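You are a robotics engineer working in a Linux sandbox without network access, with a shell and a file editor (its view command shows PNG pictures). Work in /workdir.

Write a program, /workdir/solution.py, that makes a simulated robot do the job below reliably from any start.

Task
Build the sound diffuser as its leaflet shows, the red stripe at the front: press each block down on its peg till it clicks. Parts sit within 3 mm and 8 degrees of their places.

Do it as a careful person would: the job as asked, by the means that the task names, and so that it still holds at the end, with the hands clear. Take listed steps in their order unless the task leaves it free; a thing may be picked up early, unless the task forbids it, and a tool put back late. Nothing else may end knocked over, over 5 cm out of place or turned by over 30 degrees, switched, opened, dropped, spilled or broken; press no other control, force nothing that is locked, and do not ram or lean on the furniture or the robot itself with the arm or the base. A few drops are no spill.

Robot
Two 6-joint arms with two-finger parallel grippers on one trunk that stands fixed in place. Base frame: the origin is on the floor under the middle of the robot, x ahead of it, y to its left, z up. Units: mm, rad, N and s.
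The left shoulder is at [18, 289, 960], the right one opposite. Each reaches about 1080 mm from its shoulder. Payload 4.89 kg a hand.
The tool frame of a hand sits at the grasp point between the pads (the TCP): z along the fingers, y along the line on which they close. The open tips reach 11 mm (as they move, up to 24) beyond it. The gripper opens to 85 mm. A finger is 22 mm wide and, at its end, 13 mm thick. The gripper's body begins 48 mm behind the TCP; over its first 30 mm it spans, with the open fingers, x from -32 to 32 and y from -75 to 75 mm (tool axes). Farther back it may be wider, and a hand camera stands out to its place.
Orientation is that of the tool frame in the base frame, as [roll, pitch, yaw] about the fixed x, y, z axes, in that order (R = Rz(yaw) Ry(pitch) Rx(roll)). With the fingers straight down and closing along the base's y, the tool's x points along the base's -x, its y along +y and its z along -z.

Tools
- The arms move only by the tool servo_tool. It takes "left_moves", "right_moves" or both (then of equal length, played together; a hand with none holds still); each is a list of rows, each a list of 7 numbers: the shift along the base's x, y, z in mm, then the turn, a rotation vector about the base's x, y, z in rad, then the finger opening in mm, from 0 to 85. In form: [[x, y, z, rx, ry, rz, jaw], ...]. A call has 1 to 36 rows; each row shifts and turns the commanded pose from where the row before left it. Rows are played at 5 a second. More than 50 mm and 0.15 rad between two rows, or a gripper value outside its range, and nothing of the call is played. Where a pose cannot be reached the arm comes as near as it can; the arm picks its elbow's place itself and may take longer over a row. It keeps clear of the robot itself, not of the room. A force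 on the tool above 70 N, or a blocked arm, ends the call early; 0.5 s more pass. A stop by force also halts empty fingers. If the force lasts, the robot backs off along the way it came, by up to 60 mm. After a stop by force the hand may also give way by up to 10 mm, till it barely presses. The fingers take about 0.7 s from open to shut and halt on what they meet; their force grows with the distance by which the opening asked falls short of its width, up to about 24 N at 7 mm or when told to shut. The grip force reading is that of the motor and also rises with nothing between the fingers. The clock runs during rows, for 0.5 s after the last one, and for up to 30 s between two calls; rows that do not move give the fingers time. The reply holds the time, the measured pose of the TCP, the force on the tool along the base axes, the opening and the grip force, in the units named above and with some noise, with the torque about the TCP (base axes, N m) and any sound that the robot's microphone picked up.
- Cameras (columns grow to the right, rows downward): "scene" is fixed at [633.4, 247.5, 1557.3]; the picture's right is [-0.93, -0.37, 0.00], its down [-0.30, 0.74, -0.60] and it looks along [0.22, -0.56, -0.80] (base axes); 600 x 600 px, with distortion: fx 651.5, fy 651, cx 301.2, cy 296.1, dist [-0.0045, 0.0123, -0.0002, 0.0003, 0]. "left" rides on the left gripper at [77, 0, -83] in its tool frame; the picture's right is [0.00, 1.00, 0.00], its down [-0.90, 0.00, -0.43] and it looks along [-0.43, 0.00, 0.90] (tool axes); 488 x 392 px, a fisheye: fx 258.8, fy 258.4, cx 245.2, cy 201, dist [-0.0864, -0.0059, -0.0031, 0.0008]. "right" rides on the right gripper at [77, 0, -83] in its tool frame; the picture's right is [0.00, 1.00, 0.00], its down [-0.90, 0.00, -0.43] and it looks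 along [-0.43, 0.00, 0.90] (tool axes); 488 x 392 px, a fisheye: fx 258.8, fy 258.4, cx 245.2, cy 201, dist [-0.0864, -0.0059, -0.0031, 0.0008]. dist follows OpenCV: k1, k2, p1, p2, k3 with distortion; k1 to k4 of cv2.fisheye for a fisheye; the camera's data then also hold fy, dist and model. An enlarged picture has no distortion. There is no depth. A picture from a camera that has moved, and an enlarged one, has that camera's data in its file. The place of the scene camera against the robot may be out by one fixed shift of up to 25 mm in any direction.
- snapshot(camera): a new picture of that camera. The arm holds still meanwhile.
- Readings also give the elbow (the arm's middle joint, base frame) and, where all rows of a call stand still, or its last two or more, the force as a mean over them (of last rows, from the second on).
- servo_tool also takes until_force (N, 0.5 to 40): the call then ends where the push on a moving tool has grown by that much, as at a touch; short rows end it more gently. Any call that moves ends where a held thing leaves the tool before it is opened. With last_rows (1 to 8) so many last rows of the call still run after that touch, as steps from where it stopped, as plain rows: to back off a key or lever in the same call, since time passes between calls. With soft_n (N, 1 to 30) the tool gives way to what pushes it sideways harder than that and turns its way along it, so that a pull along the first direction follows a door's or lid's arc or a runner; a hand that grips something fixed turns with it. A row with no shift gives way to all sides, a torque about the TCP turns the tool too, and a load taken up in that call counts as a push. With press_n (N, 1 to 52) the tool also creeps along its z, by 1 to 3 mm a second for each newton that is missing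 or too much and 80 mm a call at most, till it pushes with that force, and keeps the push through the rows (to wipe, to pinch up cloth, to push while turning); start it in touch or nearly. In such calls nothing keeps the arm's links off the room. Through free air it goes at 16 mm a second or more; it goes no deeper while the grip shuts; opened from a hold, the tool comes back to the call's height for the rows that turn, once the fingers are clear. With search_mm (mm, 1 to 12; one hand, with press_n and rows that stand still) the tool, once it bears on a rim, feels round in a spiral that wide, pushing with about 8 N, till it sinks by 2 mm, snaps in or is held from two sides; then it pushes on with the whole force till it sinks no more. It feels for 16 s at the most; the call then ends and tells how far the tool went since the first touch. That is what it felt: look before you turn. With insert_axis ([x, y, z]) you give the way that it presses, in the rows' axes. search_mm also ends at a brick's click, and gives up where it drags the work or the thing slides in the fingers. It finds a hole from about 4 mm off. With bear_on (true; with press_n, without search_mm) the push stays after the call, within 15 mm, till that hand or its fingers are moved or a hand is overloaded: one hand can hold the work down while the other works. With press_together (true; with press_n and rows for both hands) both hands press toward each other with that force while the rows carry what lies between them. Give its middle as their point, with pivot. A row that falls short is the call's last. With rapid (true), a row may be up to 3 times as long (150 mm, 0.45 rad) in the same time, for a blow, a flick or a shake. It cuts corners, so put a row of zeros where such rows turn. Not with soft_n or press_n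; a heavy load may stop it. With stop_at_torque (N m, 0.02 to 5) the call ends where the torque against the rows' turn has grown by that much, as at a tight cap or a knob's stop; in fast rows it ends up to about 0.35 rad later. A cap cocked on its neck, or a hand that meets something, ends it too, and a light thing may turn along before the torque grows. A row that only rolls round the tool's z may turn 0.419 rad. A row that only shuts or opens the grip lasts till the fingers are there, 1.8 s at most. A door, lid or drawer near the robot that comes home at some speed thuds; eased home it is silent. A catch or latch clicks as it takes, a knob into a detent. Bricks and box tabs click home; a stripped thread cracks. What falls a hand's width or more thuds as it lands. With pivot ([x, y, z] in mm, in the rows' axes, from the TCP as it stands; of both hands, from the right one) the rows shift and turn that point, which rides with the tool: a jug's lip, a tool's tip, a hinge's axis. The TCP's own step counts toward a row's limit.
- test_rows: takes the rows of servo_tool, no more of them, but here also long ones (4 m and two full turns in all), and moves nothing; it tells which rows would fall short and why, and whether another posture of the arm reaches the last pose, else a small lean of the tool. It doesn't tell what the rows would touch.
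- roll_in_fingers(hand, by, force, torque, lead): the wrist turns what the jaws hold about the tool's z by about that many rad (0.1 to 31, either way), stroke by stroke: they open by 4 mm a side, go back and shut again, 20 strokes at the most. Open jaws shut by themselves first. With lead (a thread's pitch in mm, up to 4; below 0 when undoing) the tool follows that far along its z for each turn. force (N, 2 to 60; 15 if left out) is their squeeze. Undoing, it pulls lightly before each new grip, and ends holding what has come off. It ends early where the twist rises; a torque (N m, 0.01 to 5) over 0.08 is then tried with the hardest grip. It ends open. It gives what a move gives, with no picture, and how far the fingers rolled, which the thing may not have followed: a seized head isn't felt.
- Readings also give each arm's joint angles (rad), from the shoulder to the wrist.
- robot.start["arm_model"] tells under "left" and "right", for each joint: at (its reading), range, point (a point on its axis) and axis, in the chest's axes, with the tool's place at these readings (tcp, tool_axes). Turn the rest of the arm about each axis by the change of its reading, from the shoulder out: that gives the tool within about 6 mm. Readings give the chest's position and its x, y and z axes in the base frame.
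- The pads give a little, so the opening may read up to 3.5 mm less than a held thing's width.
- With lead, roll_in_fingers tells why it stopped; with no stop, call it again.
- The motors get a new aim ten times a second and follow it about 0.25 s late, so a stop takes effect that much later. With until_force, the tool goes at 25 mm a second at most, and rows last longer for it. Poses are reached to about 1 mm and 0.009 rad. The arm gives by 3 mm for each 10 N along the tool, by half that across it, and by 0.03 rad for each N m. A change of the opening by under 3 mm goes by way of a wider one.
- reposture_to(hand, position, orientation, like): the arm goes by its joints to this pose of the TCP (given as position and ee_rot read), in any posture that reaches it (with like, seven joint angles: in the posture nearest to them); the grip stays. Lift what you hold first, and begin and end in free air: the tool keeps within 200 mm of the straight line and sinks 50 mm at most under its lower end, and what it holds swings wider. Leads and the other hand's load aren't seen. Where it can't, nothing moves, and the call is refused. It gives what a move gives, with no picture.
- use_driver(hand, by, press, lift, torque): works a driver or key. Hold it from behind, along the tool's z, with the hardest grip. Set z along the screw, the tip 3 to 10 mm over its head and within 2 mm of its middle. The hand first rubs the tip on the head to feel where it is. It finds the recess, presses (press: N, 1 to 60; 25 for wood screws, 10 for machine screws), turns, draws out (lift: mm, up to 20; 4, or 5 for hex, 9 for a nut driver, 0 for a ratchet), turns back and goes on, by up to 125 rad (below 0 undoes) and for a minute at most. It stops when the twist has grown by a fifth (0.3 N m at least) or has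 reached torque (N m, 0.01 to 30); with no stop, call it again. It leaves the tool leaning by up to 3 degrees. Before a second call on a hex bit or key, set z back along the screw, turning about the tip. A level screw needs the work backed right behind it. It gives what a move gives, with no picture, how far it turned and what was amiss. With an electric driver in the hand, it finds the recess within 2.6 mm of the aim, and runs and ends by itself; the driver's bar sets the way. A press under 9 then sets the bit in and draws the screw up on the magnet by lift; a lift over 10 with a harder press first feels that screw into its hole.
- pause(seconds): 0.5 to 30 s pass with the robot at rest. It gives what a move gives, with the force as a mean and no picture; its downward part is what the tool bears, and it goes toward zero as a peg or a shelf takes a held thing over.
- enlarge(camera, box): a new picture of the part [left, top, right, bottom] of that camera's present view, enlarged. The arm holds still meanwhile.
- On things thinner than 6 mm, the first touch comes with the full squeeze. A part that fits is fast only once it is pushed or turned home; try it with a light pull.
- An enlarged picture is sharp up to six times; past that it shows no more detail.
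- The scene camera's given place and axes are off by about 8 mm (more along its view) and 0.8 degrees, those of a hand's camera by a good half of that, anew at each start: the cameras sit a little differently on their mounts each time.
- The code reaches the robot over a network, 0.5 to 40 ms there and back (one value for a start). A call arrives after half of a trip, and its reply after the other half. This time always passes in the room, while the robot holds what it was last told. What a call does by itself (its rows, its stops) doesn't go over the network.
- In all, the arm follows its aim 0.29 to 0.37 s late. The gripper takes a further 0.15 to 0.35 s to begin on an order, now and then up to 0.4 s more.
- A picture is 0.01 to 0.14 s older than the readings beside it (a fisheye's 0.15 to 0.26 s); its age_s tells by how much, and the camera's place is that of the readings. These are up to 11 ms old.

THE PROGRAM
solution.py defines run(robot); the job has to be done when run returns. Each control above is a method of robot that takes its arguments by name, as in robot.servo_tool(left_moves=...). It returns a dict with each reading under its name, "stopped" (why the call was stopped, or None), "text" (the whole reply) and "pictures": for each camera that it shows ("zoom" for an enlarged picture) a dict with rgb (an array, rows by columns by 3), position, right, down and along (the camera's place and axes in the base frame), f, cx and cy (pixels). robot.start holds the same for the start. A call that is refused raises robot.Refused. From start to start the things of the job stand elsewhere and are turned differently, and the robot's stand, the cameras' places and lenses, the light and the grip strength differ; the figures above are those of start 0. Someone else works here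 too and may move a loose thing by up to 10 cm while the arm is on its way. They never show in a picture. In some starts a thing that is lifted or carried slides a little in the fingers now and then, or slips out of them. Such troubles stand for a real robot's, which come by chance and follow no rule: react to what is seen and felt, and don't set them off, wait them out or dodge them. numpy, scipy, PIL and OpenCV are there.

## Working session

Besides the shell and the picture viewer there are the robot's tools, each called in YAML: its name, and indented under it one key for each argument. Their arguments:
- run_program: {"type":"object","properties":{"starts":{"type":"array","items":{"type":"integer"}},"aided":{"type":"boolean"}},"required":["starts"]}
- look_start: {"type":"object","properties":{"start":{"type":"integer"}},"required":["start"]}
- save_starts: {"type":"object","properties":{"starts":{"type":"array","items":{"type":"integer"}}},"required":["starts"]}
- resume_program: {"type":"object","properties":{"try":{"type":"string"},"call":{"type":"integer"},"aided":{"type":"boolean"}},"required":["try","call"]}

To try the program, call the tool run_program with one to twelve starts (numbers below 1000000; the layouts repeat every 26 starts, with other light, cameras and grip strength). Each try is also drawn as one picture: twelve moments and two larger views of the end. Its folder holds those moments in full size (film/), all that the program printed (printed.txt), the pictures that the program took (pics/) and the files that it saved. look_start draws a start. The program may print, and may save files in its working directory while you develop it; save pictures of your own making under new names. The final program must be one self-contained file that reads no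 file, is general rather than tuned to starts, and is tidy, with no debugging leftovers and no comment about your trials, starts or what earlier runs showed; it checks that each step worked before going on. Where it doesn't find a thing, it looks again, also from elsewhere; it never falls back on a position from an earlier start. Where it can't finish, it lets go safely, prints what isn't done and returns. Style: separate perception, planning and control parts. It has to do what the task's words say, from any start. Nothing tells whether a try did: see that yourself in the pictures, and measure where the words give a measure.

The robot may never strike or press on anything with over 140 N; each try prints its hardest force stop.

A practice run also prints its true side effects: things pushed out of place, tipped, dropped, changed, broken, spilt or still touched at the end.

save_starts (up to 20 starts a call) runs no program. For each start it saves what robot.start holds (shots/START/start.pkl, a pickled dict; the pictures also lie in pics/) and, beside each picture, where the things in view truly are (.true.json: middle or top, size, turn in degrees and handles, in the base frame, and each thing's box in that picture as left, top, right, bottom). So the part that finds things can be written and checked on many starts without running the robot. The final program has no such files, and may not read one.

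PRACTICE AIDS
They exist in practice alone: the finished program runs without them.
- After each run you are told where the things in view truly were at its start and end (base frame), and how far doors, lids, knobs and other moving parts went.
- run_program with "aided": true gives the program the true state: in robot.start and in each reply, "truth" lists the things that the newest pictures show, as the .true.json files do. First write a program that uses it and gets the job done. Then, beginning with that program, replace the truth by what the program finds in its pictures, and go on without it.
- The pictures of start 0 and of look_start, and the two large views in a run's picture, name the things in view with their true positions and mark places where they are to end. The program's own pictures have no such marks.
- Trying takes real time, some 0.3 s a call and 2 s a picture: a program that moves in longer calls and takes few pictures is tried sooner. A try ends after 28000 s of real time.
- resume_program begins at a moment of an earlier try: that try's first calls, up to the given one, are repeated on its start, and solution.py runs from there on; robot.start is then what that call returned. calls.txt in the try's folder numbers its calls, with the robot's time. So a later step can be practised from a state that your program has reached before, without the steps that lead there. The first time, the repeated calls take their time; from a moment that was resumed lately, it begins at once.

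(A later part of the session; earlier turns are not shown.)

run_program:
  starts: [1024,1025,1026,1027,1028,1029,1030,1031,1032,1033,1034,1035]

```text
start 1024: the program ran to its end; ended at 576 s after 327 calls; force stops 0; side effects: none; picture: runs/033_start1024/film.png
truly, at the start (base frame, mm): grey diffuser board middle [865.0, -234.0, 756.0], turned -10.0 degrees; cream diffuser block middle [698.0, -86.0, 755.0], turned -76.0 degrees; cream diffuser block middle [641.0, -477.0, 755.0], turned -92.0 degrees; cream diffuser block middle [630.0, -11.0, 755.0], turned -84.0 degrees; orange diffuser block middle [667.0, -364.0, 767.0], turned -120.0 degrees; orange diffuser block middle [660.0, -166.0, 767.0], turned -115.0 degrees; orange diffuser block middle [847.0, -470.0, 767.0], turned -114.0 degrees; teal diffuser block middle [761.0, -31.0, 780.0], turned -87.0 degrees; teal diffuser block middle [763.0, -404.0, 780.0], turned -57.0 degrees; teal diffuser block middle [821.0, -28.0, 780.0], turned -95.0 degrees; brown diffuser block middle [955.0, -489.0, 792.0], turned -83.0 degrees; brown diffuser block middle [936.0, -63.0, 792.0], turned -80.0 degrees; brown diffuser block middle [858.0, -395.0, 792.0], turned 142.0 degrees; address label middle [742.0, 125.0, 815.0], turned -90.0 degrees; label feeder middle [786.0, 125.0, 777.0], turned -90.0 degrees; teal mailer right inner wall middle [753.0, 261.0, 741.0], turned to 0.0 degrees (shut 90.0, open 0.0)
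truly, at the end (base frame, mm): grey diffuser board middle [867.0, -236.0, 756.0], turned -89.0 degrees; cream diffuser block middle [874.0, -256.0, 773.0], turned -89.0 degrees; cream diffuser block middle [831.0, -176.0, 773.0], turned -89.0 degrees; cream diffuser block middle [914.0, -215.0, 773.0], turned -88.0 degrees; orange diffuser block middle [833.0, -257.0, 786.0], turned -89.0 degrees; orange diffuser block middle [915.0, -296.0, 786.0], turned -89.0 degrees; orange diffuser block middle [872.0, -175.0, 786.0], turned -179.0 degrees; teal diffuser block middle [832.0, -217.0, 798.0], turned 1.0 degrees; teal diffuser block middle [875.0, -297.0, 798.0], turned -89.0 degrees; teal diffuser block middle [913.0, -174.0, 798.0], turned -89.0 degrees; brown diffuser block middle [873.0, -216.0, 811.0], turned -89.0 degrees; brown diffuser block middle [914.0, -256.0, 811.0], turned -89.0 degrees; brown diffuser block middle [834.0, -298.0, 811.0], turned -179.0 degrees; diffuser leaflet middle [1161.0, -197.0, 873.0], turned -91.0 degrees; teal mailer front wall middle [668.0, 450.0, 741.0], turned to 0.0 degrees (shut 90.0, open 0.0); teal mailer right front ear middle [669.0, 341.0, 741.0], turned to -0.0 degrees (shut 90.0, open 0.0)
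truly, parts that move: teal mailer right inner wall turns from 90 (shut) to 0 (open) degrees: 0 at the start, 0 to 0 on the way, 0 at the end; teal mailer front wall turns from 90 (shut) to 0 (open) degrees: 0 at the start, 0 to 0 on the way, 0 at the end; teal mailer right front ear turns from 90 (shut) to 0 (open) degrees: -0 at the start, -0 to -0 on the way, -0 at the end; teal mailer left front ear turns from 90 (shut) to 0 (open) degrees: -0 at the start, -0 to -0 on the way, -0 at the end
Done: all blocks sit on their pegs as the leaflet shows, with the red stripe at the front.

start 1025: the program ran to its end; ended at 841 s after 455 calls; force stops 0; side effects: none; picture: runs/033_start1025/film.png
truly, at the start (base frame, mm): grey diffuser board middle [760.0, -187.0, 756.0], turned -92.0 degrees; cream diffuser block middle [740.0, -35.0, 755.0], turned -107.0 degrees; cream diffuser block middle [720.0, -390.0, 755.0], turned -114.0 degrees; cream diffuser block middle [706.0, 71.0, 755.0], turned -69.0 degrees; orange diffuser block middle [623.0, -305.0, 767.0], turned -88.0 degrees; orange diffuser block middle [911.0, -76.0, 767.0], turned -63.0 degrees; orange diffuser block middle [790.0, -409.0, 767.0], turned -84.0 degrees; teal diffuser block middle [775.0, 69.0, 780.0], turned -7.0 degrees; teal diffuser block middle [905.0, -254.0, 780.0], turned -120.0 degrees; teal diffuser block middle [916.0, -179.0, 780.0], turned -119.0 degrees; brown diffuser block middle [933.0, -376.0, 792.0], turned -102.0 degrees; brown diffuser block middle [853.0, 61.0, 792.0], turned -93.0 degrees; brown diffuser block middle [855.0, -380.0, 792.0], turned -57.0 degrees; address label middle [742.0, 175.0, 815.0], turned -90.0 degrees; label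 feeder middle [786.0, 175.0, 777.0], turned -90.0 degrees
truly, at the end (base frame, mm): grey diffuser board middle [760.0, -188.0, 756.0], turned -92.0 degrees; cream diffuser block middle [765.0, -208.0, 773.0], turned -91.0 degrees; cream diffuser block middle [807.0, -168.0, 773.0], turned -91.0 degrees; cream diffuser block middle [727.0, -125.0, 773.0], turned 178.0 degrees; orange diffuser block middle [805.0, -250.0, 786.0], turned -92.0 degrees; orange diffuser block middle [768.0, -127.0, 786.0], turned -91.0 degrees; orange diffuser block middle [724.0, -207.0, 786.0], turned -92.0 degrees; teal diffuser block middle [808.0, -128.0, 798.0], turned -2.0 degrees; teal diffuser block middle [764.0, -249.0, 798.0], turned -92.0 degrees; teal diffuser block middle [726.0, -166.0, 798.0], turned 179.0 degrees; brown diffuser block middle [806.0, -209.0, 811.0], turned -91.0 degrees; brown diffuser block middle [766.0, -167.0, 811.0], turned -92.0 degrees; brown diffuser block middle [723.0, -248.0, 811.0], turned -92.0 degrees; diffuser leaflet middle [1106.0, -188.0, 873.0], turned -80.0 degrees; address label middle [742.0, 175.0, 815.0], turned -90.0 degrees; teal mailer right front ear middle [669.0, 391.0, 741.0], turned to -0.0 degrees (shut 90.0, open 0.0)
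truly, parts that move: teal mailer right front ear turns from 90 (shut) to 0 (open) degrees: -0 at the start, -0 to -0 on the way, -0 at the end; teal mailer front wall turns from 90 (shut) to 0 (open) degrees: 0 at the start, 0 to 0 on the way, 0 at the end; teal mailer right inner wall turns from 90 (shut) to 0 (open) degrees: 0 at the start, 0 to 0 on the way, 0 at the end
Looking again: a block slipped out of the fingers.
Looking again: a block slipped out of the fingers.
Looking again: a block slipped out of the fingers.
Done: all blocks sit on their pegs as the leaflet shows, with the red stripe at the front.

start 1026: the program ran to its end; ended at 618 s after 340 calls; force stops 0; side effects: none; picture: runs/033_start1026/film.png
truly, at the start (base frame, mm): grey diffuser board middle [891.0, -371.0, 756.0], turned -178.0 degrees; cream diffuser block middle [682.0, -205.0, 755.0], turned -160.0 degrees; cream diffuser block middle [640.0, -487.0, 755.0], turned -64.0 degrees; cream diffuser block middle [638.0, -128.0, 755.0], turned -64.0 degrees; orange diffuser block middle [742.0, -478.0, 767.0], turned -118.0 degrees; orange diffuser block middle [762.0, -229.0, 767.0], turned -48.0 degrees; orange diffuser block middle [780.0, -575.0, 767.0], turned -101.0 degrees; teal diffuser block middle [795.0, -105.0, 780.0], turned -61.0 degrees; teal diffuser block middle [674.0, -386.0, 780.0], turned -68.0 degrees; teal diffuser block middle [841.0, -208.0, 780.0], turned 16.0 degrees; brown diffuser block middle [920.0, -579.0, 792.0], turned -84.0 degrees; brown diffuser block middle [962.0, -203.0, 792.0], turned 165.0 degrees; brown diffuser block middle [884.0, -500.0, 792.0], turned -101.0 degrees; address label middle [742.0,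 25.0, 815.0], turned -90.0 degrees; label feeder middle [786.0, 25.0, 777.0], turned -90.0 degrees; teal mailer right inner wall middle [753.0, 161.0, 741.0], turned to 0.0 degrees (shut 90.0, open 0.0)
truly, at the end (base frame, mm): grey diffuser board middle [912.0, -350.0, 756.0], turned -91.0 degrees; cream diffuser block middle [878.0, -289.0, 773.0], turned 180.0 degrees; cream diffuser block middle [917.0, -371.0, 773.0], turned -1.0 degrees; cream diffuser block middle [959.0, -331.0, 773.0], turned -91.0 degrees; orange diffuser block middle [918.0, -289.0, 786.0], turned -91.0 degrees; orange diffuser block middle [877.0, -370.0, 786.0], turned -91.0 degrees; orange diffuser block middle [958.0, -412.0, 786.0], turned -90.0 degrees; teal diffuser block middle [877.0, -330.0, 798.0], turned 179.0 degrees; teal diffuser block middle [959.0, -290.0, 798.0], turned -91.0 degrees; teal diffuser block middle [917.0, -412.0, 798.0], turned 0.0 degrees; brown diffuser block middle [958.0, -371.0, 811.0], turned -91.0 degrees; brown diffuser block middle [918.0, -330.0, 811.0], turned 179.0 degrees; brown diffuser block middle [876.0, -411.0, 811.0], turned -90.0 degrees; diffuser leaflet middle [1150.0, -351.0, 873.0], turned -91.0 degrees; teal mailer front wall middle [668.0, 350.0, 741.0], turned to 0.0 degrees (shut 90.0, open 0.0); teal mailer left front ear middle [669.0, 458.0, 741.0], turned to -0.0 degrees (shut 90.0, open 0.0)
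truly, parts that move: teal mailer right inner wall turns from 90 (shut) to 0 (open) degrees: 0 at the start, 0 to 0 on the way, 0 at the end; teal mailer front wall turns from 90 (shut) to 0 (open) degrees: 0 at the start, 0 to 0 on the way, 0 at the end; teal mailer left front ear turns from 90 (shut) to 0 (open) degrees: -0 at the start, -0 to -0 on the way, -0 at the end; teal mailer right front ear turns from 90 (shut) to 0 (open) degrees: -0 at the start, -0 to -0 on the way, -0 at the end
Done: all blocks sit on their pegs as the leaflet shows, with the red stripe at the front.

start 1027: the program ran to its end; ended at 568 s after 326 calls; force stops 0; side effects: none; picture: runs/033_start1027/film.png
truly, at the start (base frame, mm): grey diffuser board middle [822.0, -254.0, 756.0], turned -89.0 degrees; cream diffuser block middle [764.0, -106.0, 755.0], turned -109.0 degrees; cream diffuser block middle [693.0, -497.0, 755.0], turned -97.0 degrees; cream diffuser block middle [656.0, -93.0, 755.0], turned -108.0 degrees; orange diffuser block middle [660.0, -386.0, 767.0], turned -69.0 degrees; orange diffuser block middle [682.0, -209.0, 767.0], turned 161.0 degrees; orange diffuser block middle [762.0, -488.0, 767.0], turned -66.0 degrees; teal diffuser block middle [773.0, -28.0, 780.0], turned -91.0 degrees; teal diffuser block middle [764.0, -411.0, 780.0], turned 127.0 degrees; teal diffuser block middle [971.0, -187.0, 780.0], turned -71.0 degrees; brown diffuser block middle [963.0, -387.0, 792.0], turned -46.0 degrees; brown diffuser block middle [904.0, 23.0, 792.0], turned -102.0 degrees; brown diffuser block middle [877.0, -443.0, 792.0], turned -109.0 degrees; address label middle [742.0, 125.0, 815.0], turned -90.0 degrees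; label feeder middle [786.0, 125.0, 777.0], turned -90.0 degrees; teal mailer right inner wall middle [753.0, 261.0, 741.0], turned to 0.0 degrees (shut 90.0, open 0.0)
truly, at the end (base frame, mm): grey diffuser board middle [822.0, -256.0, 756.0], turned -89.0 degrees; cream diffuser block middle [828.0, -276.0, 773.0], turned -180.0 degrees; cream diffuser block middle [786.0, -195.0, 773.0], turned -89.0 degrees; cream diffuser block middle [868.0, -234.0, 773.0], turned -89.0 degrees; orange diffuser block middle [870.0, -316.0, 786.0], turned -89.0 degrees; orange diffuser block middle [788.0, -277.0, 786.0], turned -179.0 degrees; orange diffuser block middle [827.0, -194.0, 786.0], turned 1.0 degrees; teal diffuser block middle [868.0, -193.0, 798.0], turned -88.0 degrees; teal diffuser block middle [829.0, -317.0, 798.0], turned -179.0 degrees; teal diffuser block middle [787.0, -236.0, 798.0], turned 1.0 degrees; brown diffuser block middle [828.0, -235.0, 811.0], turned 1.0 degrees; brown diffuser block middle [788.0, -317.0, 811.0], turned -89.0 degrees; brown diffuser block middle [869.0, -275.0, 811.0], turned -89.0 degrees; diffuser leaflet middle [1144.0, -272.0, 873.0], turned -90.0 degrees; teal mailer front wall middle [668.0, 450.0, 741.0], turned to 0.0 degrees (shut 90.0, open 0.0); teal mailer right front ear middle [669.0, 341.0, 741.0], turned to -0.0 degrees (shut 90.0, open 0.0)
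truly, parts that move: teal mailer right inner wall turns from 90 (shut) to 0 (open) degrees: 0 at the start, 0 to 0 on the way, 0 at the end; teal mailer front wall turns from 90 (shut) to 0 (open) degrees: 0 at the start, 0 to 0 on the way, 0 at the end; teal mailer right front ear turns from 90 (shut) to 0 (open) degrees: -0 at the start, -0 to -0 on the way, -0 at the end; teal mailer left front ear turns from 90 (shut) to 0 (open) degrees: -0 at the start, -0 to -0 on the way, -0 at the end
Done: all blocks sit on their pegs as the leaflet shows, with the red stripe at the front.

start 1028: the program ran to its end; ended at 637 s after 358 calls; force stops 0; side effects: none; picture: runs/033_start1028/film.png
truly, at the start (base frame, mm): grey diffuser board middle [822.0, -319.0, 756.0], turned 176.0 degrees; cream diffuser block middle [685.0, -189.0, 755.0], turned -80.0 degrees; cream diffuser block middle [632.0, -459.0, 755.0], turned -92.0 degrees; cream diffuser block middle [752.0, -120.0, 755.0], turned -119.0 degrees; orange diffuser block middle [730.0, -489.0, 767.0], turned -77.0 degrees; orange diffuser block middle [677.0, -310.0, 767.0], turned -76.0 degrees; orange diffuser block middle [886.0, -520.0, 767.0], turned -170.0 degrees; teal diffuser block middle [818.0, -108.0, 780.0], turned -95.0 degrees; teal diffuser block middle [808.0, -511.0, 780.0], turned -129.0 degrees; teal diffuser block middle [848.0, -191.0, 780.0], turned -81.0 degrees; brown diffuser block middle [862.0, -591.0, 792.0], turned -67.0 degrees; brown diffuser block middle [891.0, -115.0, 792.0], turned -21.0 degrees; brown diffuser block middle [911.0, -460.0, 792.0], turned -89.0 degrees; address label middle [742.0, 25.0, 815.0], turned -90.0 degrees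; label feeder middle [786.0, 25.0, 777.0], turned -90.0 degrees; teal mailer right inner wall middle [753.0, 161.0, 741.0], turned to 0.0 degrees (shut 90.0, open 0.0)
truly, at the end (base frame, mm): grey diffuser board middle [832.0, -310.0, 756.0], turned -91.0 degrees; cream diffuser block middle [879.0, -290.0, 773.0], turned -90.0 degrees; cream diffuser block middle [837.0, -331.0, 773.0], turned -90.0 degrees; cream diffuser block middle [797.0, -249.0, 773.0], turned -90.0 degrees; orange diffuser block middle [838.0, -249.0, 786.0], turned -91.0 degrees; orange diffuser block middle [797.0, -330.0, 786.0], turned -91.0 degrees; orange diffuser block middle [878.0, -372.0, 786.0], turned 89.0 degrees; teal diffuser block middle [797.0, -290.0, 798.0], turned 0.0 degrees; teal diffuser block middle [837.0, -372.0, 798.0], turned -90.0 degrees; teal diffuser block middle [879.0, -250.0, 798.0], turned -90.0 degrees; brown diffuser block middle [796.0, -371.0, 811.0], turned -1.0 degrees; brown diffuser block middle [878.0, -331.0, 811.0], turned -1.0 degrees; brown diffuser block middle [838.0, -290.0, 811.0], turned -90.0 degrees; diffuser leaflet middle [1118.0, -258.0, 873.0], turned -100.0 degrees; address label middle [742.0, 25.0, 815.0], turned -90.0 degrees; label feeder middle [786.0, 25.0, 777.0], turned -90.0 degrees
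truly, parts that move: teal mailer right inner wall turns from 90 (shut) to 0 (open) degrees: 0 at the start, 0 to 0 on the way, 0 at the end; teal mailer front wall turns from 90 (shut) to 0 (open) degrees: 0 at the start, 0 to 0 on the way, 0 at the end; teal mailer left front ear turns from 90 (shut) to 0 (open) degrees: -0 at the start, -0 to -0 on the way, -0 at the end; teal mailer right front ear turns from 90 (shut) to 0 (open) degrees: -0 at the start, -0 to -0 on the way, -0 at the end
Done: all blocks sit on their pegs as the leaflet shows, with the red stripe at the front.

start 1029: the program ran to its end; ended at 623 s after 344 calls; force stops 0; side effects: none; picture: runs/033_start1029/film.png
truly, at the start (base frame, mm): grey diffuser board middle [743.0, -219.0, 756.0], turned -94.0 degrees; cream diffuser block middle [719.0, -42.0, 755.0], turned -62.0 degrees; cream diffuser block middle [738.0, -377.0, 755.0], turned 42.0 degrees; cream diffuser block middle [762.0, 61.0, 755.0], turned -108.0 degrees; orange diffuser block middle [828.0, -361.0, 767.0], turned -85.0 degrees; orange diffuser block middle [818.0, -13.0, 767.0], turned -84.0 degrees; orange diffuser block middle [804.0, -445.0, 767.0], turned -75.0 degrees; teal diffuser block middle [861.0, 67.0, 780.0], turned -68.0 degrees; teal diffuser block middle [902.0, -336.0, 780.0], turned -61.0 degrees; teal diffuser block middle [954.0, -130.0, 780.0], turned -114.0 degrees; brown diffuser block middle [939.0, -447.0, 792.0], turned -79.0 degrees; brown diffuser block middle [953.0, 25.0, 792.0], turned 132.0 degrees; brown diffuser block middle [904.0, -237.0, 792.0], turned 51.0 degrees; address label middle [792.0, 175.0, 815.0], turned -90.0 degrees; label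 feeder middle [836.0, 175.0, 777.0], turned -90.0 degrees
truly, at the end (base frame, mm): grey diffuser board middle [743.0, -218.0, 756.0], turned -90.0 degrees; cream diffuser block middle [790.0, -198.0, 773.0], turned -90.0 degrees; cream diffuser block middle [749.0, -238.0, 773.0], turned 90.0 degrees; cream diffuser block middle [709.0, -157.0, 773.0], turned -180.0 degrees; orange diffuser block middle [790.0, -279.0, 786.0], turned -90.0 degrees; orange diffuser block middle [708.0, -238.0, 786.0], turned -90.0 degrees; orange diffuser block middle [749.0, -157.0, 786.0], turned -90.0 degrees; teal diffuser block middle [709.0, -198.0, 798.0], turned 0.0 degrees; teal diffuser block middle [749.0, -279.0, 798.0], turned -90.0 degrees; teal diffuser block middle [790.0, -157.0, 798.0], turned -90.0 degrees; brown diffuser block middle [790.0, -239.0, 811.0], turned -90.0 degrees; brown diffuser block middle [749.0, -198.0, 811.0], turned 90.0 degrees; brown diffuser block middle [708.0, -279.0, 811.0], turned 90.0 degrees; diffuser leaflet middle [1147.0, -189.0, 873.0], turned -81.0 degrees; address label middle [792.0, 175.0, 815.0], turned -90.0 degrees; teal mailer right front ear middle [719.0, 391.0, 741.0], turned to -0.0 degrees (shut 90.0, open 0.0)
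truly, parts that move: teal mailer right front ear turns from 90 (shut) to 0 (open) degrees: -0 at the start, -0 to -0 on the way, -0 at the end; teal mailer right inner wall turns from 90 (shut) to 0 (open) degrees: 0 at the start, 0 to 0 on the way, 0 at the end
Done: all blocks sit on their pegs as the leaflet shows, with the red stripe at the front.

start 1030: the program ran to its end; ended at 644 s after 359 calls; force stops 0; side effects: none; picture: runs/033_start1030/film.png
truly, at the start (base frame, mm): grey diffuser board middle [830.0, -198.0, 756.0], turned -75.0 degrees; cream diffuser block middle [663.0, -128.0, 755.0], turned -27.0 degrees; cream diffuser block middle [659.0, -428.0, 755.0], turned 164.0 degrees; cream diffuser block middle [649.0, 48.0, 755.0], turned -57.0 degrees; orange diffuser block middle [676.0, -269.0, 767.0], turned -81.0 degrees; orange diffuser block middle [765.0, -27.0, 767.0], turned -77.0 degrees; orange diffuser block middle [689.0, -355.0, 767.0], turned -110.0 degrees; teal diffuser block middle [787.0, 46.0, 780.0], turned -79.0 degrees; teal diffuser block middle [803.0, -366.0, 780.0], turned -76.0 degrees; teal diffuser block middle [893.0, -28.0, 780.0], turned -25.0 degrees; brown diffuser block middle [940.0, -434.0, 792.0], turned -90.0 degrees; brown diffuser block middle [867.0, 72.0, 792.0], turned -94.0 degrees; brown diffuser block middle [925.0, -370.0, 792.0], turned -96.0 degrees; address label middle [742.0, 175.0, 815.0], turned -90.0 degrees; label feeder middle [786.0, 175.0, 777.0], turned -90.0 degrees; teal mailer right inner wall middle [753.0, 311.0, 741.0], turned to 0.0 degrees (shut 90.0, open 0.0)
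truly, at the end (base frame, mm): grey diffuser board middle [832.0, -198.0, 756.0], turned -90.0 degrees; cream diffuser block middle [838.0, -218.0, 773.0], turned 0.0 degrees; cream diffuser block middle [797.0, -137.0, 773.0], turned 90.0 degrees; cream diffuser block middle [878.0, -177.0, 773.0], turned -90.0 degrees; orange diffuser block middle [879.0, -259.0, 786.0], turned -89.0 degrees; orange diffuser block middle [838.0, -136.0, 786.0], turned -180.0 degrees; orange diffuser block middle [797.0, -218.0, 786.0], turned -90.0 degrees; teal diffuser block middle [878.0, -136.0, 798.0], turned -90.0 degrees; teal diffuser block middle [838.0, -259.0, 798.0], turned -90.0 degrees; teal diffuser block middle [797.0, -177.0, 798.0], turned 90.0 degrees; brown diffuser block middle [879.0, -218.0, 811.0], turned -89.0 degrees; brown diffuser block middle [838.0, -177.0, 811.0], turned -90.0 degrees; brown diffuser block middle [797.0, -259.0, 811.0], turned 0.0 degrees; diffuser leaflet middle [1100.0, -187.0, 873.0], turned -96.0 degrees; teal mailer right front ear middle [669.0, 391.0, 741.0], turned to -0.0 degrees (shut 90.0, open 0.0); address label middle [742.0, 175.0, 815.0], turned -90.0 degrees
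truly, parts that move: teal mailer right inner wall turns from 90 (shut) to 0 (open) degrees: 0 at the start, 0 to 0 on the way, 0 at the end; teal mailer right front ear turns from 90 (shut) to 0 (open) degrees: -0 at the start, -0 to -0 on the way, -0 at the end; teal mailer front wall turns from 90 (shut) to 0 (open) degrees: 0 at the start, 0 to 0 on the way, 0 at the end
Looking again: the fingers did not close on what they were to grip.
Done: all blocks sit on their pegs as the leaflet shows, with the red stripe at the front.

start 1031: the program ran to its end; ended at 598 s after 324 calls; force stops 0; side effects: none; picture: runs/033_start1031/film.png
truly, at the start (base frame, mm): grey diffuser board middle [761.0, -300.0, 756.0], turned -92.0 degrees; cream diffuser block middle [794.0, -148.0, 755.0], turned -111.0 degrees; cream diffuser block middle [752.0, -529.0, 755.0], turned -91.0 degrees; cream diffuser block middle [680.0, -96.0, 755.0], turned -90.0 degrees; orange diffuser block middle [672.0, -466.0, 767.0], turned 132.0 degrees; orange diffuser block middle [906.0, -258.0, 767.0], turned -54.0 degrees; orange diffuser block middle [816.0, -500.0, 767.0], turned 135.0 degrees; teal diffuser block middle [832.0, -36.0, 780.0], turned -65.0 degrees; teal diffuser block middle [909.0, -354.0, 780.0], turned -86.0 degrees; teal diffuser block middle [868.0, -109.0, 780.0], turned -102.0 degrees; brown diffuser block middle [967.0, -458.0, 792.0], turned -76.0 degrees; brown diffuser block middle [965.0, -109.0, 792.0], turned -103.0 degrees; brown diffuser block middle [890.0, -461.0, 792.0], turned -179.0 degrees; address label middle [742.0, 75.0, 815.0], turned -90.0 degrees; label feeder middle [786.0, 75.0, 777.0], turned -90.0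 degrees; teal mailer right inner wall middle [753.0, 211.0, 741.0], turned to 0.0 degrees (shut 90.0, open 0.0)
truly, at the end (base frame, mm): grey diffuser board middle [761.0, -299.0, 756.0], turned -91.0 degrees; cream diffuser block middle [767.0, -320.0, 773.0], turned -91.0 degrees; cream diffuser block middle [728.0, -237.0, 773.0], turned -92.0 degrees; cream diffuser block middle [809.0, -280.0, 773.0], turned -91.0 degrees; orange diffuser block middle [807.0, -362.0, 786.0], turned 178.0 degrees; orange diffuser block middle [726.0, -319.0, 786.0], turned -92.0 degrees; orange diffuser block middle [769.0, -238.0, 786.0], turned 88.0 degrees; teal diffuser block middle [727.0, -278.0, 798.0], turned -2.0 degrees; teal diffuser block middle [766.0, -361.0, 798.0], turned -92.0 degrees; teal diffuser block middle [810.0, -239.0, 798.0], turned -91.0 degrees; brown diffuser block middle [768.0, -279.0, 811.0], turned -92.0 degrees; brown diffuser block middle [725.0, -360.0, 811.0], turned -91.0 degrees; brown diffuser block middle [808.0, -321.0, 811.0], turned 179.0 degrees; diffuser leaflet middle [1146.0, -195.0, 873.0], turned -88.0 degrees; teal mailer front wall middle [668.0, 400.0, 741.0], turned to 0.0 degrees (shut 90.0, open 0.0); address label middle [742.0, 75.0, 815.0], turned -90.0 degrees
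truly, parts that move: teal mailer right inner wall turns from 90 (shut) to 0 (open) degrees: 0 at the start, 0 to 0 on the way, 0 at the end; teal mailer front wall turns from 90 (shut) to 0 (open) degrees: 0 at the start, 0 to 0 on the way, 0 at the end; teal mailer left front ear turns from 90 (shut) to 0 (open) degrees: -0 at the start, -0 to -0 on the way, -0 at the end; teal mailer right front ear turns from 90 (shut) to 0 (open) degrees: -0 at the start, -0 to -0 on the way, -0 at the end
Done: all blocks sit on their pegs as the leaflet shows, with the red stripe at the front.

start 1032: the program ran to its end; ended at 780 s after 443 calls; force stops 0; side effects: none; picture: runs/033_start1032/film.png
truly, at the start (base frame, mm): grey diffuser board middle [759.0, -193.0, 756.0], turned -86.0 degrees; cream diffuser block middle [628.0, -60.0, 755.0], turned -84.0 degrees; cream diffuser block middle [655.0, -394.0, 755.0], turned -121.0 degrees; cream diffuser block middle [648.0, 20.0, 755.0], turned -67.0 degrees; orange diffuser block middle [629.0, -282.0, 767.0], turned -81.0 degrees; orange diffuser block middle [786.0, -41.0, 767.0], turned -86.0 degrees; orange diffuser block middle [805.0, -445.0, 767.0], turned -112.0 degrees; teal diffuser block middle [801.0, 36.0, 780.0], turned -116.0 degrees; teal diffuser block middle [805.0, -355.0, 780.0], turned -102.0 degrees; teal diffuser block middle [867.0, -47.0, 780.0], turned -110.0 degrees; brown diffuser block middle [912.0, -428.0, 792.0], turned -91.0 degrees; brown diffuser block middle [869.0, 34.0, 792.0], turned -78.0 degrees; brown diffuser block middle [905.0, -272.0, 792.0], turned -66.0 degrees; address label middle [742.0, 175.0, 815.0], turned -90.0 degrees; label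 feeder middle [786.0, 175.0, 777.0], turned -90.0 degrees; teal mailer right inner wall middle [753.0, 311.0, 741.0], turned to 0.0 degrees (shut 90.0, open 0.0)
truly, at the end (base frame, mm): grey diffuser board middle [760.0, -195.0, 756.0], turned -89.0 degrees; cream diffuser block middle [766.0, -215.0, 773.0], turned -89.0 degrees; cream diffuser block middle [807.0, -174.0, 773.0], turned -89.0 degrees; cream diffuser block middle [724.0, -134.0, 773.0], turned -89.0 degrees; orange diffuser block middle [808.0, -255.0, 786.0], turned -89.0 degrees; orange diffuser block middle [765.0, -134.0, 786.0], turned -89.0 degrees; orange diffuser block middle [725.0, -216.0, 786.0], turned -179.0 degrees; teal diffuser block middle [767.0, -256.0, 798.0], turned -89.0 degrees; teal diffuser block middle [806.0, -133.0, 798.0], turned -89.0 degrees; teal diffuser block middle [725.0, -175.0, 798.0], turned -89.0 degrees; brown diffuser block middle [807.0, -215.0, 811.0], turned -89.0 degrees; brown diffuser block middle [766.0, -174.0, 811.0], turned -89.0 degrees; brown diffuser block middle [726.0, -256.0, 811.0], turned -89.0 degrees; diffuser leaflet middle [1113.0, -222.0, 873.0], turned -99.0 degrees; address label middle [742.0, 175.0, 815.0], turned -90.0 degrees; teal mailer right front ear middle [669.0, 391.0, 741.0], turned to -0.0 degrees (shut 90.0, open 0.0)
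truly, parts that move: teal mailer right inner wall turns from 90 (shut) to 0 (open) degrees: 0 at the start, 0 to 0 on the way, 0 at the end; teal mailer right front ear turns from 90 (shut) to 0 (open) degrees: -0 at the start, -0 to -0 on the way, -0 at the end; teal mailer front wall turns from 90 (shut) to 0 (open) degrees: 0 at the start, 0 to 0 on the way, 0 at the end
Looking again: the fingers did not close on what they were to grip.
Looking again: a block slipped out of the fingers.
Looking again: a block slipped out of the fingers.
Done: all blocks sit on their pegs as the leaflet shows, with the red stripe at the front.

start 1033: the program ran to its end; ended at 619 s after 338 calls; force stops 0; side effects: none; picture: runs/033_start1033/film.png
truly, at the start (base frame, mm): grey diffuser board middle [764.0, -220.0, 756.0], turned 5.0 degrees; cream diffuser block middle [651.0, -80.0, 755.0], turned -72.0 degrees; cream diffuser block middle [668.0, -446.0, 755.0], turned -92.0 degrees; cream diffuser block middle [646.0, 26.0, 755.0], turned 37.0 degrees; orange diffuser block middle [637.0, -362.0, 767.0], turned -102.0 degrees; orange diffuser block middle [765.0, -64.0, 767.0], turned -116.0 degrees; orange diffuser block middle [817.0, -444.0, 767.0], turned -85.0 degrees; teal diffuser block middle [754.0, 31.0, 780.0], turned -56.0 degrees; teal diffuser block middle [826.0, -365.0, 780.0], turned -124.0 degrees; teal diffuser block middle [843.0, -57.0, 780.0], turned -93.0 degrees; brown diffuser block middle [891.0, -437.0, 792.0], turned -109.0 degrees; brown diffuser block middle [865.0, 56.0, 792.0], turned -33.0 degrees; brown diffuser block middle [907.0, -292.0, 792.0], turned -80.0 degrees; address label middle [742.0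, 175.0, 815.0], turned -90.0 degrees; label feeder middle [786.0, 175.0, 777.0], turned -90.0 degrees; teal mailer right inner wall middle [753.0, 311.0, 741.0], turned to 0.0 degrees (shut 90.0, open 0.0)
truly, at the end (base frame, mm): grey diffuser board middle [743.0, -223.0, 756.0], turned -88.0 degrees; cream diffuser block middle [750.0, -243.0, 773.0], turned -178.0 degrees; cream diffuser block middle [706.0, -163.0, 773.0], turned 3.0 degrees; cream diffuser block middle [789.0, -201.0, 773.0], turned 2.0 degrees; orange diffuser block middle [709.0, -245.0, 786.0], turned -88.0 degrees; orange diffuser block middle [792.0, -283.0, 786.0], turned -88.0 degrees; orange diffuser block middle [747.0, -162.0, 786.0], turned -88.0 degrees; teal diffuser block middle [708.0, -204.0, 798.0], turned 2.0 degrees; teal diffuser block middle [751.0, -284.0, 798.0], turned -88.0 degrees; teal diffuser block middle [788.0, -160.0, 798.0], turned -88.0 degrees; brown diffuser block middle [710.0, -285.0, 811.0], turned -88.0 degrees; brown diffuser block middle [748.0, -202.0, 811.0], turned -88.0 degrees; brown diffuser block middle [791.0, -242.0, 811.0], turned -88.0 degrees; diffuser leaflet middle [1109.0, -124.0, 873.0], turned -99.0 degrees; teal mailer right front ear middle [669.0, 391.0, 741.0], turned to -0.0 degrees (shut 90.0, open 0.0); teal mailer front wall middle [668.0, 500.0, 741.0], turned to 0.0 degrees (shut 90.0, open 0.0)
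truly, parts that move: teal mailer right inner wall turns from 90 (shut) to 0 (open) degrees: 0 at the start, 0 to 0 on the way, 0 at the end; teal mailer right front ear turns from 90 (shut) to 0 (open) degrees: -0 at the start, -0 to -0 on the way, -0 at the end; teal mailer front wall turns from 90 (shut) to 0 (open) degrees: 0 at the start, 0 to 0 on the way, 0 at the end
Done: all blocks sit on their pegs as the leaflet shows, with the red stripe at the front.

start 1034: the program ran to its end; ended at 604 s after 333 calls; force stops 0; side effects: none; picture: runs/033_start1034/film.png
truly, at the start (base frame, mm): grey diffuser board middle [720.0, -333.0, 756.0], turned 179.0 degrees; cream diffuser block middle [651.0, -134.0, 755.0], turned -164.0 degrees; cream diffuser block middle [662.0, -541.0, 755.0], turned -74.0 degrees; cream diffuser block middle [701.0, -43.0, 755.0], turned -56.0 degrees; orange diffuser block middle [677.0, -463.0, 767.0], turned -89.0 degrees; orange diffuser block middle [889.0, -137.0, 767.0], turned -78.0 degrees; orange diffuser block middle [838.0, -538.0, 767.0], turned -86.0 degrees; teal diffuser block middle [780.0, -61.0, 780.0], turned 139.0 degrees; teal diffuser block middle [857.0, -372.0, 780.0], turned -86.0 degrees; teal diffuser block middle [890.0, -264.0, 780.0], turned -114.0 degrees; brown diffuser block middle [940.0, -535.0, 792.0], turned 15.0 degrees; brown diffuser block middle [894.0, -45.0, 792.0], turned -108.0 degrees; brown diffuser block middle [856.0, -474.0, 792.0], turned -78.0 degrees; address label middle [742.0, 75.0, 815.0], turned -90.0 degrees; label feeder middle [786.0, 75.0, 777.0], turned -90.0 degrees
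truly, at the end (base frame, mm): grey diffuser board middle [710.0, -303.0, 756.0], turned -91.0 degrees; cream diffuser block middle [757.0, -283.0, 773.0], turned 180.0 degrees; cream diffuser block middle [716.0, -324.0, 773.0], turned -1.0 degrees; cream diffuser block middle [676.0, -242.0, 773.0], turned -91.0 degrees; orange diffuser block middle [675.0, -323.0, 786.0], turned -91.0 degrees; orange diffuser block middle [717.0, -242.0, 786.0], turned -1.0 degrees; orange diffuser block middle [756.0, -365.0, 786.0], turned -1.0 degrees; teal diffuser block middle [675.0, -282.0, 798.0], turned 179.0 degrees; teal diffuser block middle [758.0, -243.0, 798.0], turned -90.0 degrees; teal diffuser block middle [715.0, -364.0, 798.0], turned -91.0 degrees; brown diffuser block middle [756.0, -324.0, 811.0], turned 0.0 degrees; brown diffuser block middle [674.0, -364.0, 811.0], turned -91.0 degrees; brown diffuser block middle [716.0, -283.0, 811.0], turned -91.0 degrees; diffuser leaflet middle [1111.0, -324.0, 873.0], turned -82.0 degrees; teal mailer front wall middle [668.0, 400.0, 741.0], turned to 0.0 degrees (shut 90.0, open 0.0); address label middle [742.0, 75.0, 815.0], turned -90.0 degrees
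truly, parts that move: teal mailer front wall turns from 90 (shut) to 0 (open) degrees: 0 at the start, 0 to 0 on the way, 0 at the end; teal mailer left front ear turns from 90 (shut) to 0 (open) degrees: -0 at the start, -0 to -0 on the way, -0 at the end; teal mailer right front ear turns from 90 (shut) to 0 (open) degrees: -0 at the start, -0 to -0 on the way, -0 at the end; teal mailer right inner wall turns from 90 (shut) to 0 (open) degrees: 0 at the start, 0 to 0 on the way, 0 at the end
Done: all blocks sit on their pegs as the leaflet shows, with the red stripe at the front.

start 1035: the program ran to its end; ended at 727 s after 384 calls; force stops 0; side effects: none; picture: runs/033_start1035/film.png
truly, at the start (base frame, mm): grey diffuser board middle [887.0, -349.0, 756.0], turned 89.0 degrees; cream diffuser block middle [644.0, -254.0, 755.0], turned -53.0 degrees; cream diffuser block middle [630.0, -483.0, 755.0], turned -87.0 degrees; cream diffuser block middle [694.0, -150.0, 755.0], turned -107.0 degrees; orange diffuser block middle [786.0, -511.0, 767.0], turned -118.0 degrees; orange diffuser block middle [772.0, -206.0, 767.0], turned -103.0 degrees; orange diffuser block middle [795.0, -584.0, 767.0], turned -117.0 degrees; teal diffuser block middle [815.0, -121.0, 780.0], turned 74.0 degrees; teal diffuser block middle [723.0, -375.0, 780.0], turned -126.0 degrees; teal diffuser block middle [856.0, -213.0, 780.0], turned -93.0 degrees; brown diffuser block middle [951.0, -587.0, 792.0], turned -64.0 degrees; brown diffuser block middle [924.0, -103.0, 792.0], turned -121.0 degrees; brown diffuser block middle [870.0, -539.0, 792.0], turned -99.0 degrees; address label middle [742.0, 25.0, 815.0], turned -90.0 degrees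; label feeder middle [786.0, 25.0, 777.0], turned -90.0 degrees; teal mailer right inner wall middle [753.0, 161.0, 741.0], turned to 0.0 degrees (shut 90.0, open 0.0)
truly, at the end (base frame, mm): grey diffuser board middle [847.0, -367.0, 756.0], turned -88.0 degrees; cream diffuser block middle [811.0, -306.0, 773.0], turned -88.0 degrees; cream diffuser block middle [893.0, -345.0, 773.0], turned -89.0 degrees; cream diffuser block middle [854.0, -387.0, 773.0], turned 91.0 degrees; orange diffuser block middle [852.0, -305.0, 786.0], turned -88.0 degrees; orange diffuser block middle [813.0, -388.0, 786.0], turned -88.0 degrees; orange diffuser block middle [896.0, -427.0, 786.0], turned -89.0 degrees; teal diffuser block middle [812.0, -347.0, 798.0], turned 1.0 degrees; teal diffuser block middle [855.0, -428.0, 798.0], turned -88.0 degrees; teal diffuser block middle [892.0, -304.0, 798.0], turned -88.0 degrees; brown diffuser block middle [894.0, -386.0, 811.0], turned -89.0 degrees; brown diffuser block middle [814.0, -429.0, 811.0], turned -88.0 degrees; brown diffuser block middle [853.0, -346.0, 811.0], turned -89.0 degrees; diffuser leaflet middle [1110.0, -232.0, 873.0], turned -98.0 degrees; teal mailer front wall middle [668.0, 350.0, 741.0], turned to 0.0 degrees (shut 90.0, open 0.0); teal mailer left front ear middle [669.0, 458.0, 741.0], turned to -0.0 degrees (shut 90.0, open 0.0)
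truly, parts that move: teal mailer right inner wall turns from 90 (shut) to 0 (open) degrees: 0 at the start, 0 to 0 on the way, 0 at the end; teal mailer front wall turns from 90 (shut) to 0 (open) degrees: 0 at the start, 0 to 0 on the way, 0 at the end; teal mailer left front ear turns from 90 (shut) to 0 (open) degrees: -0 at the start, -0 to -0 on the way, -0 at the end; teal mailer right front ear turns from 90 (shut) to 0 (open) degrees: -0 at the start, -0 to -0 on the way, -0 at the end
Looking again: the fingers did not close on what they were to grip.
Done: all blocks sit on their pegs as the leaflet shows, with the red stripe at the front.
```

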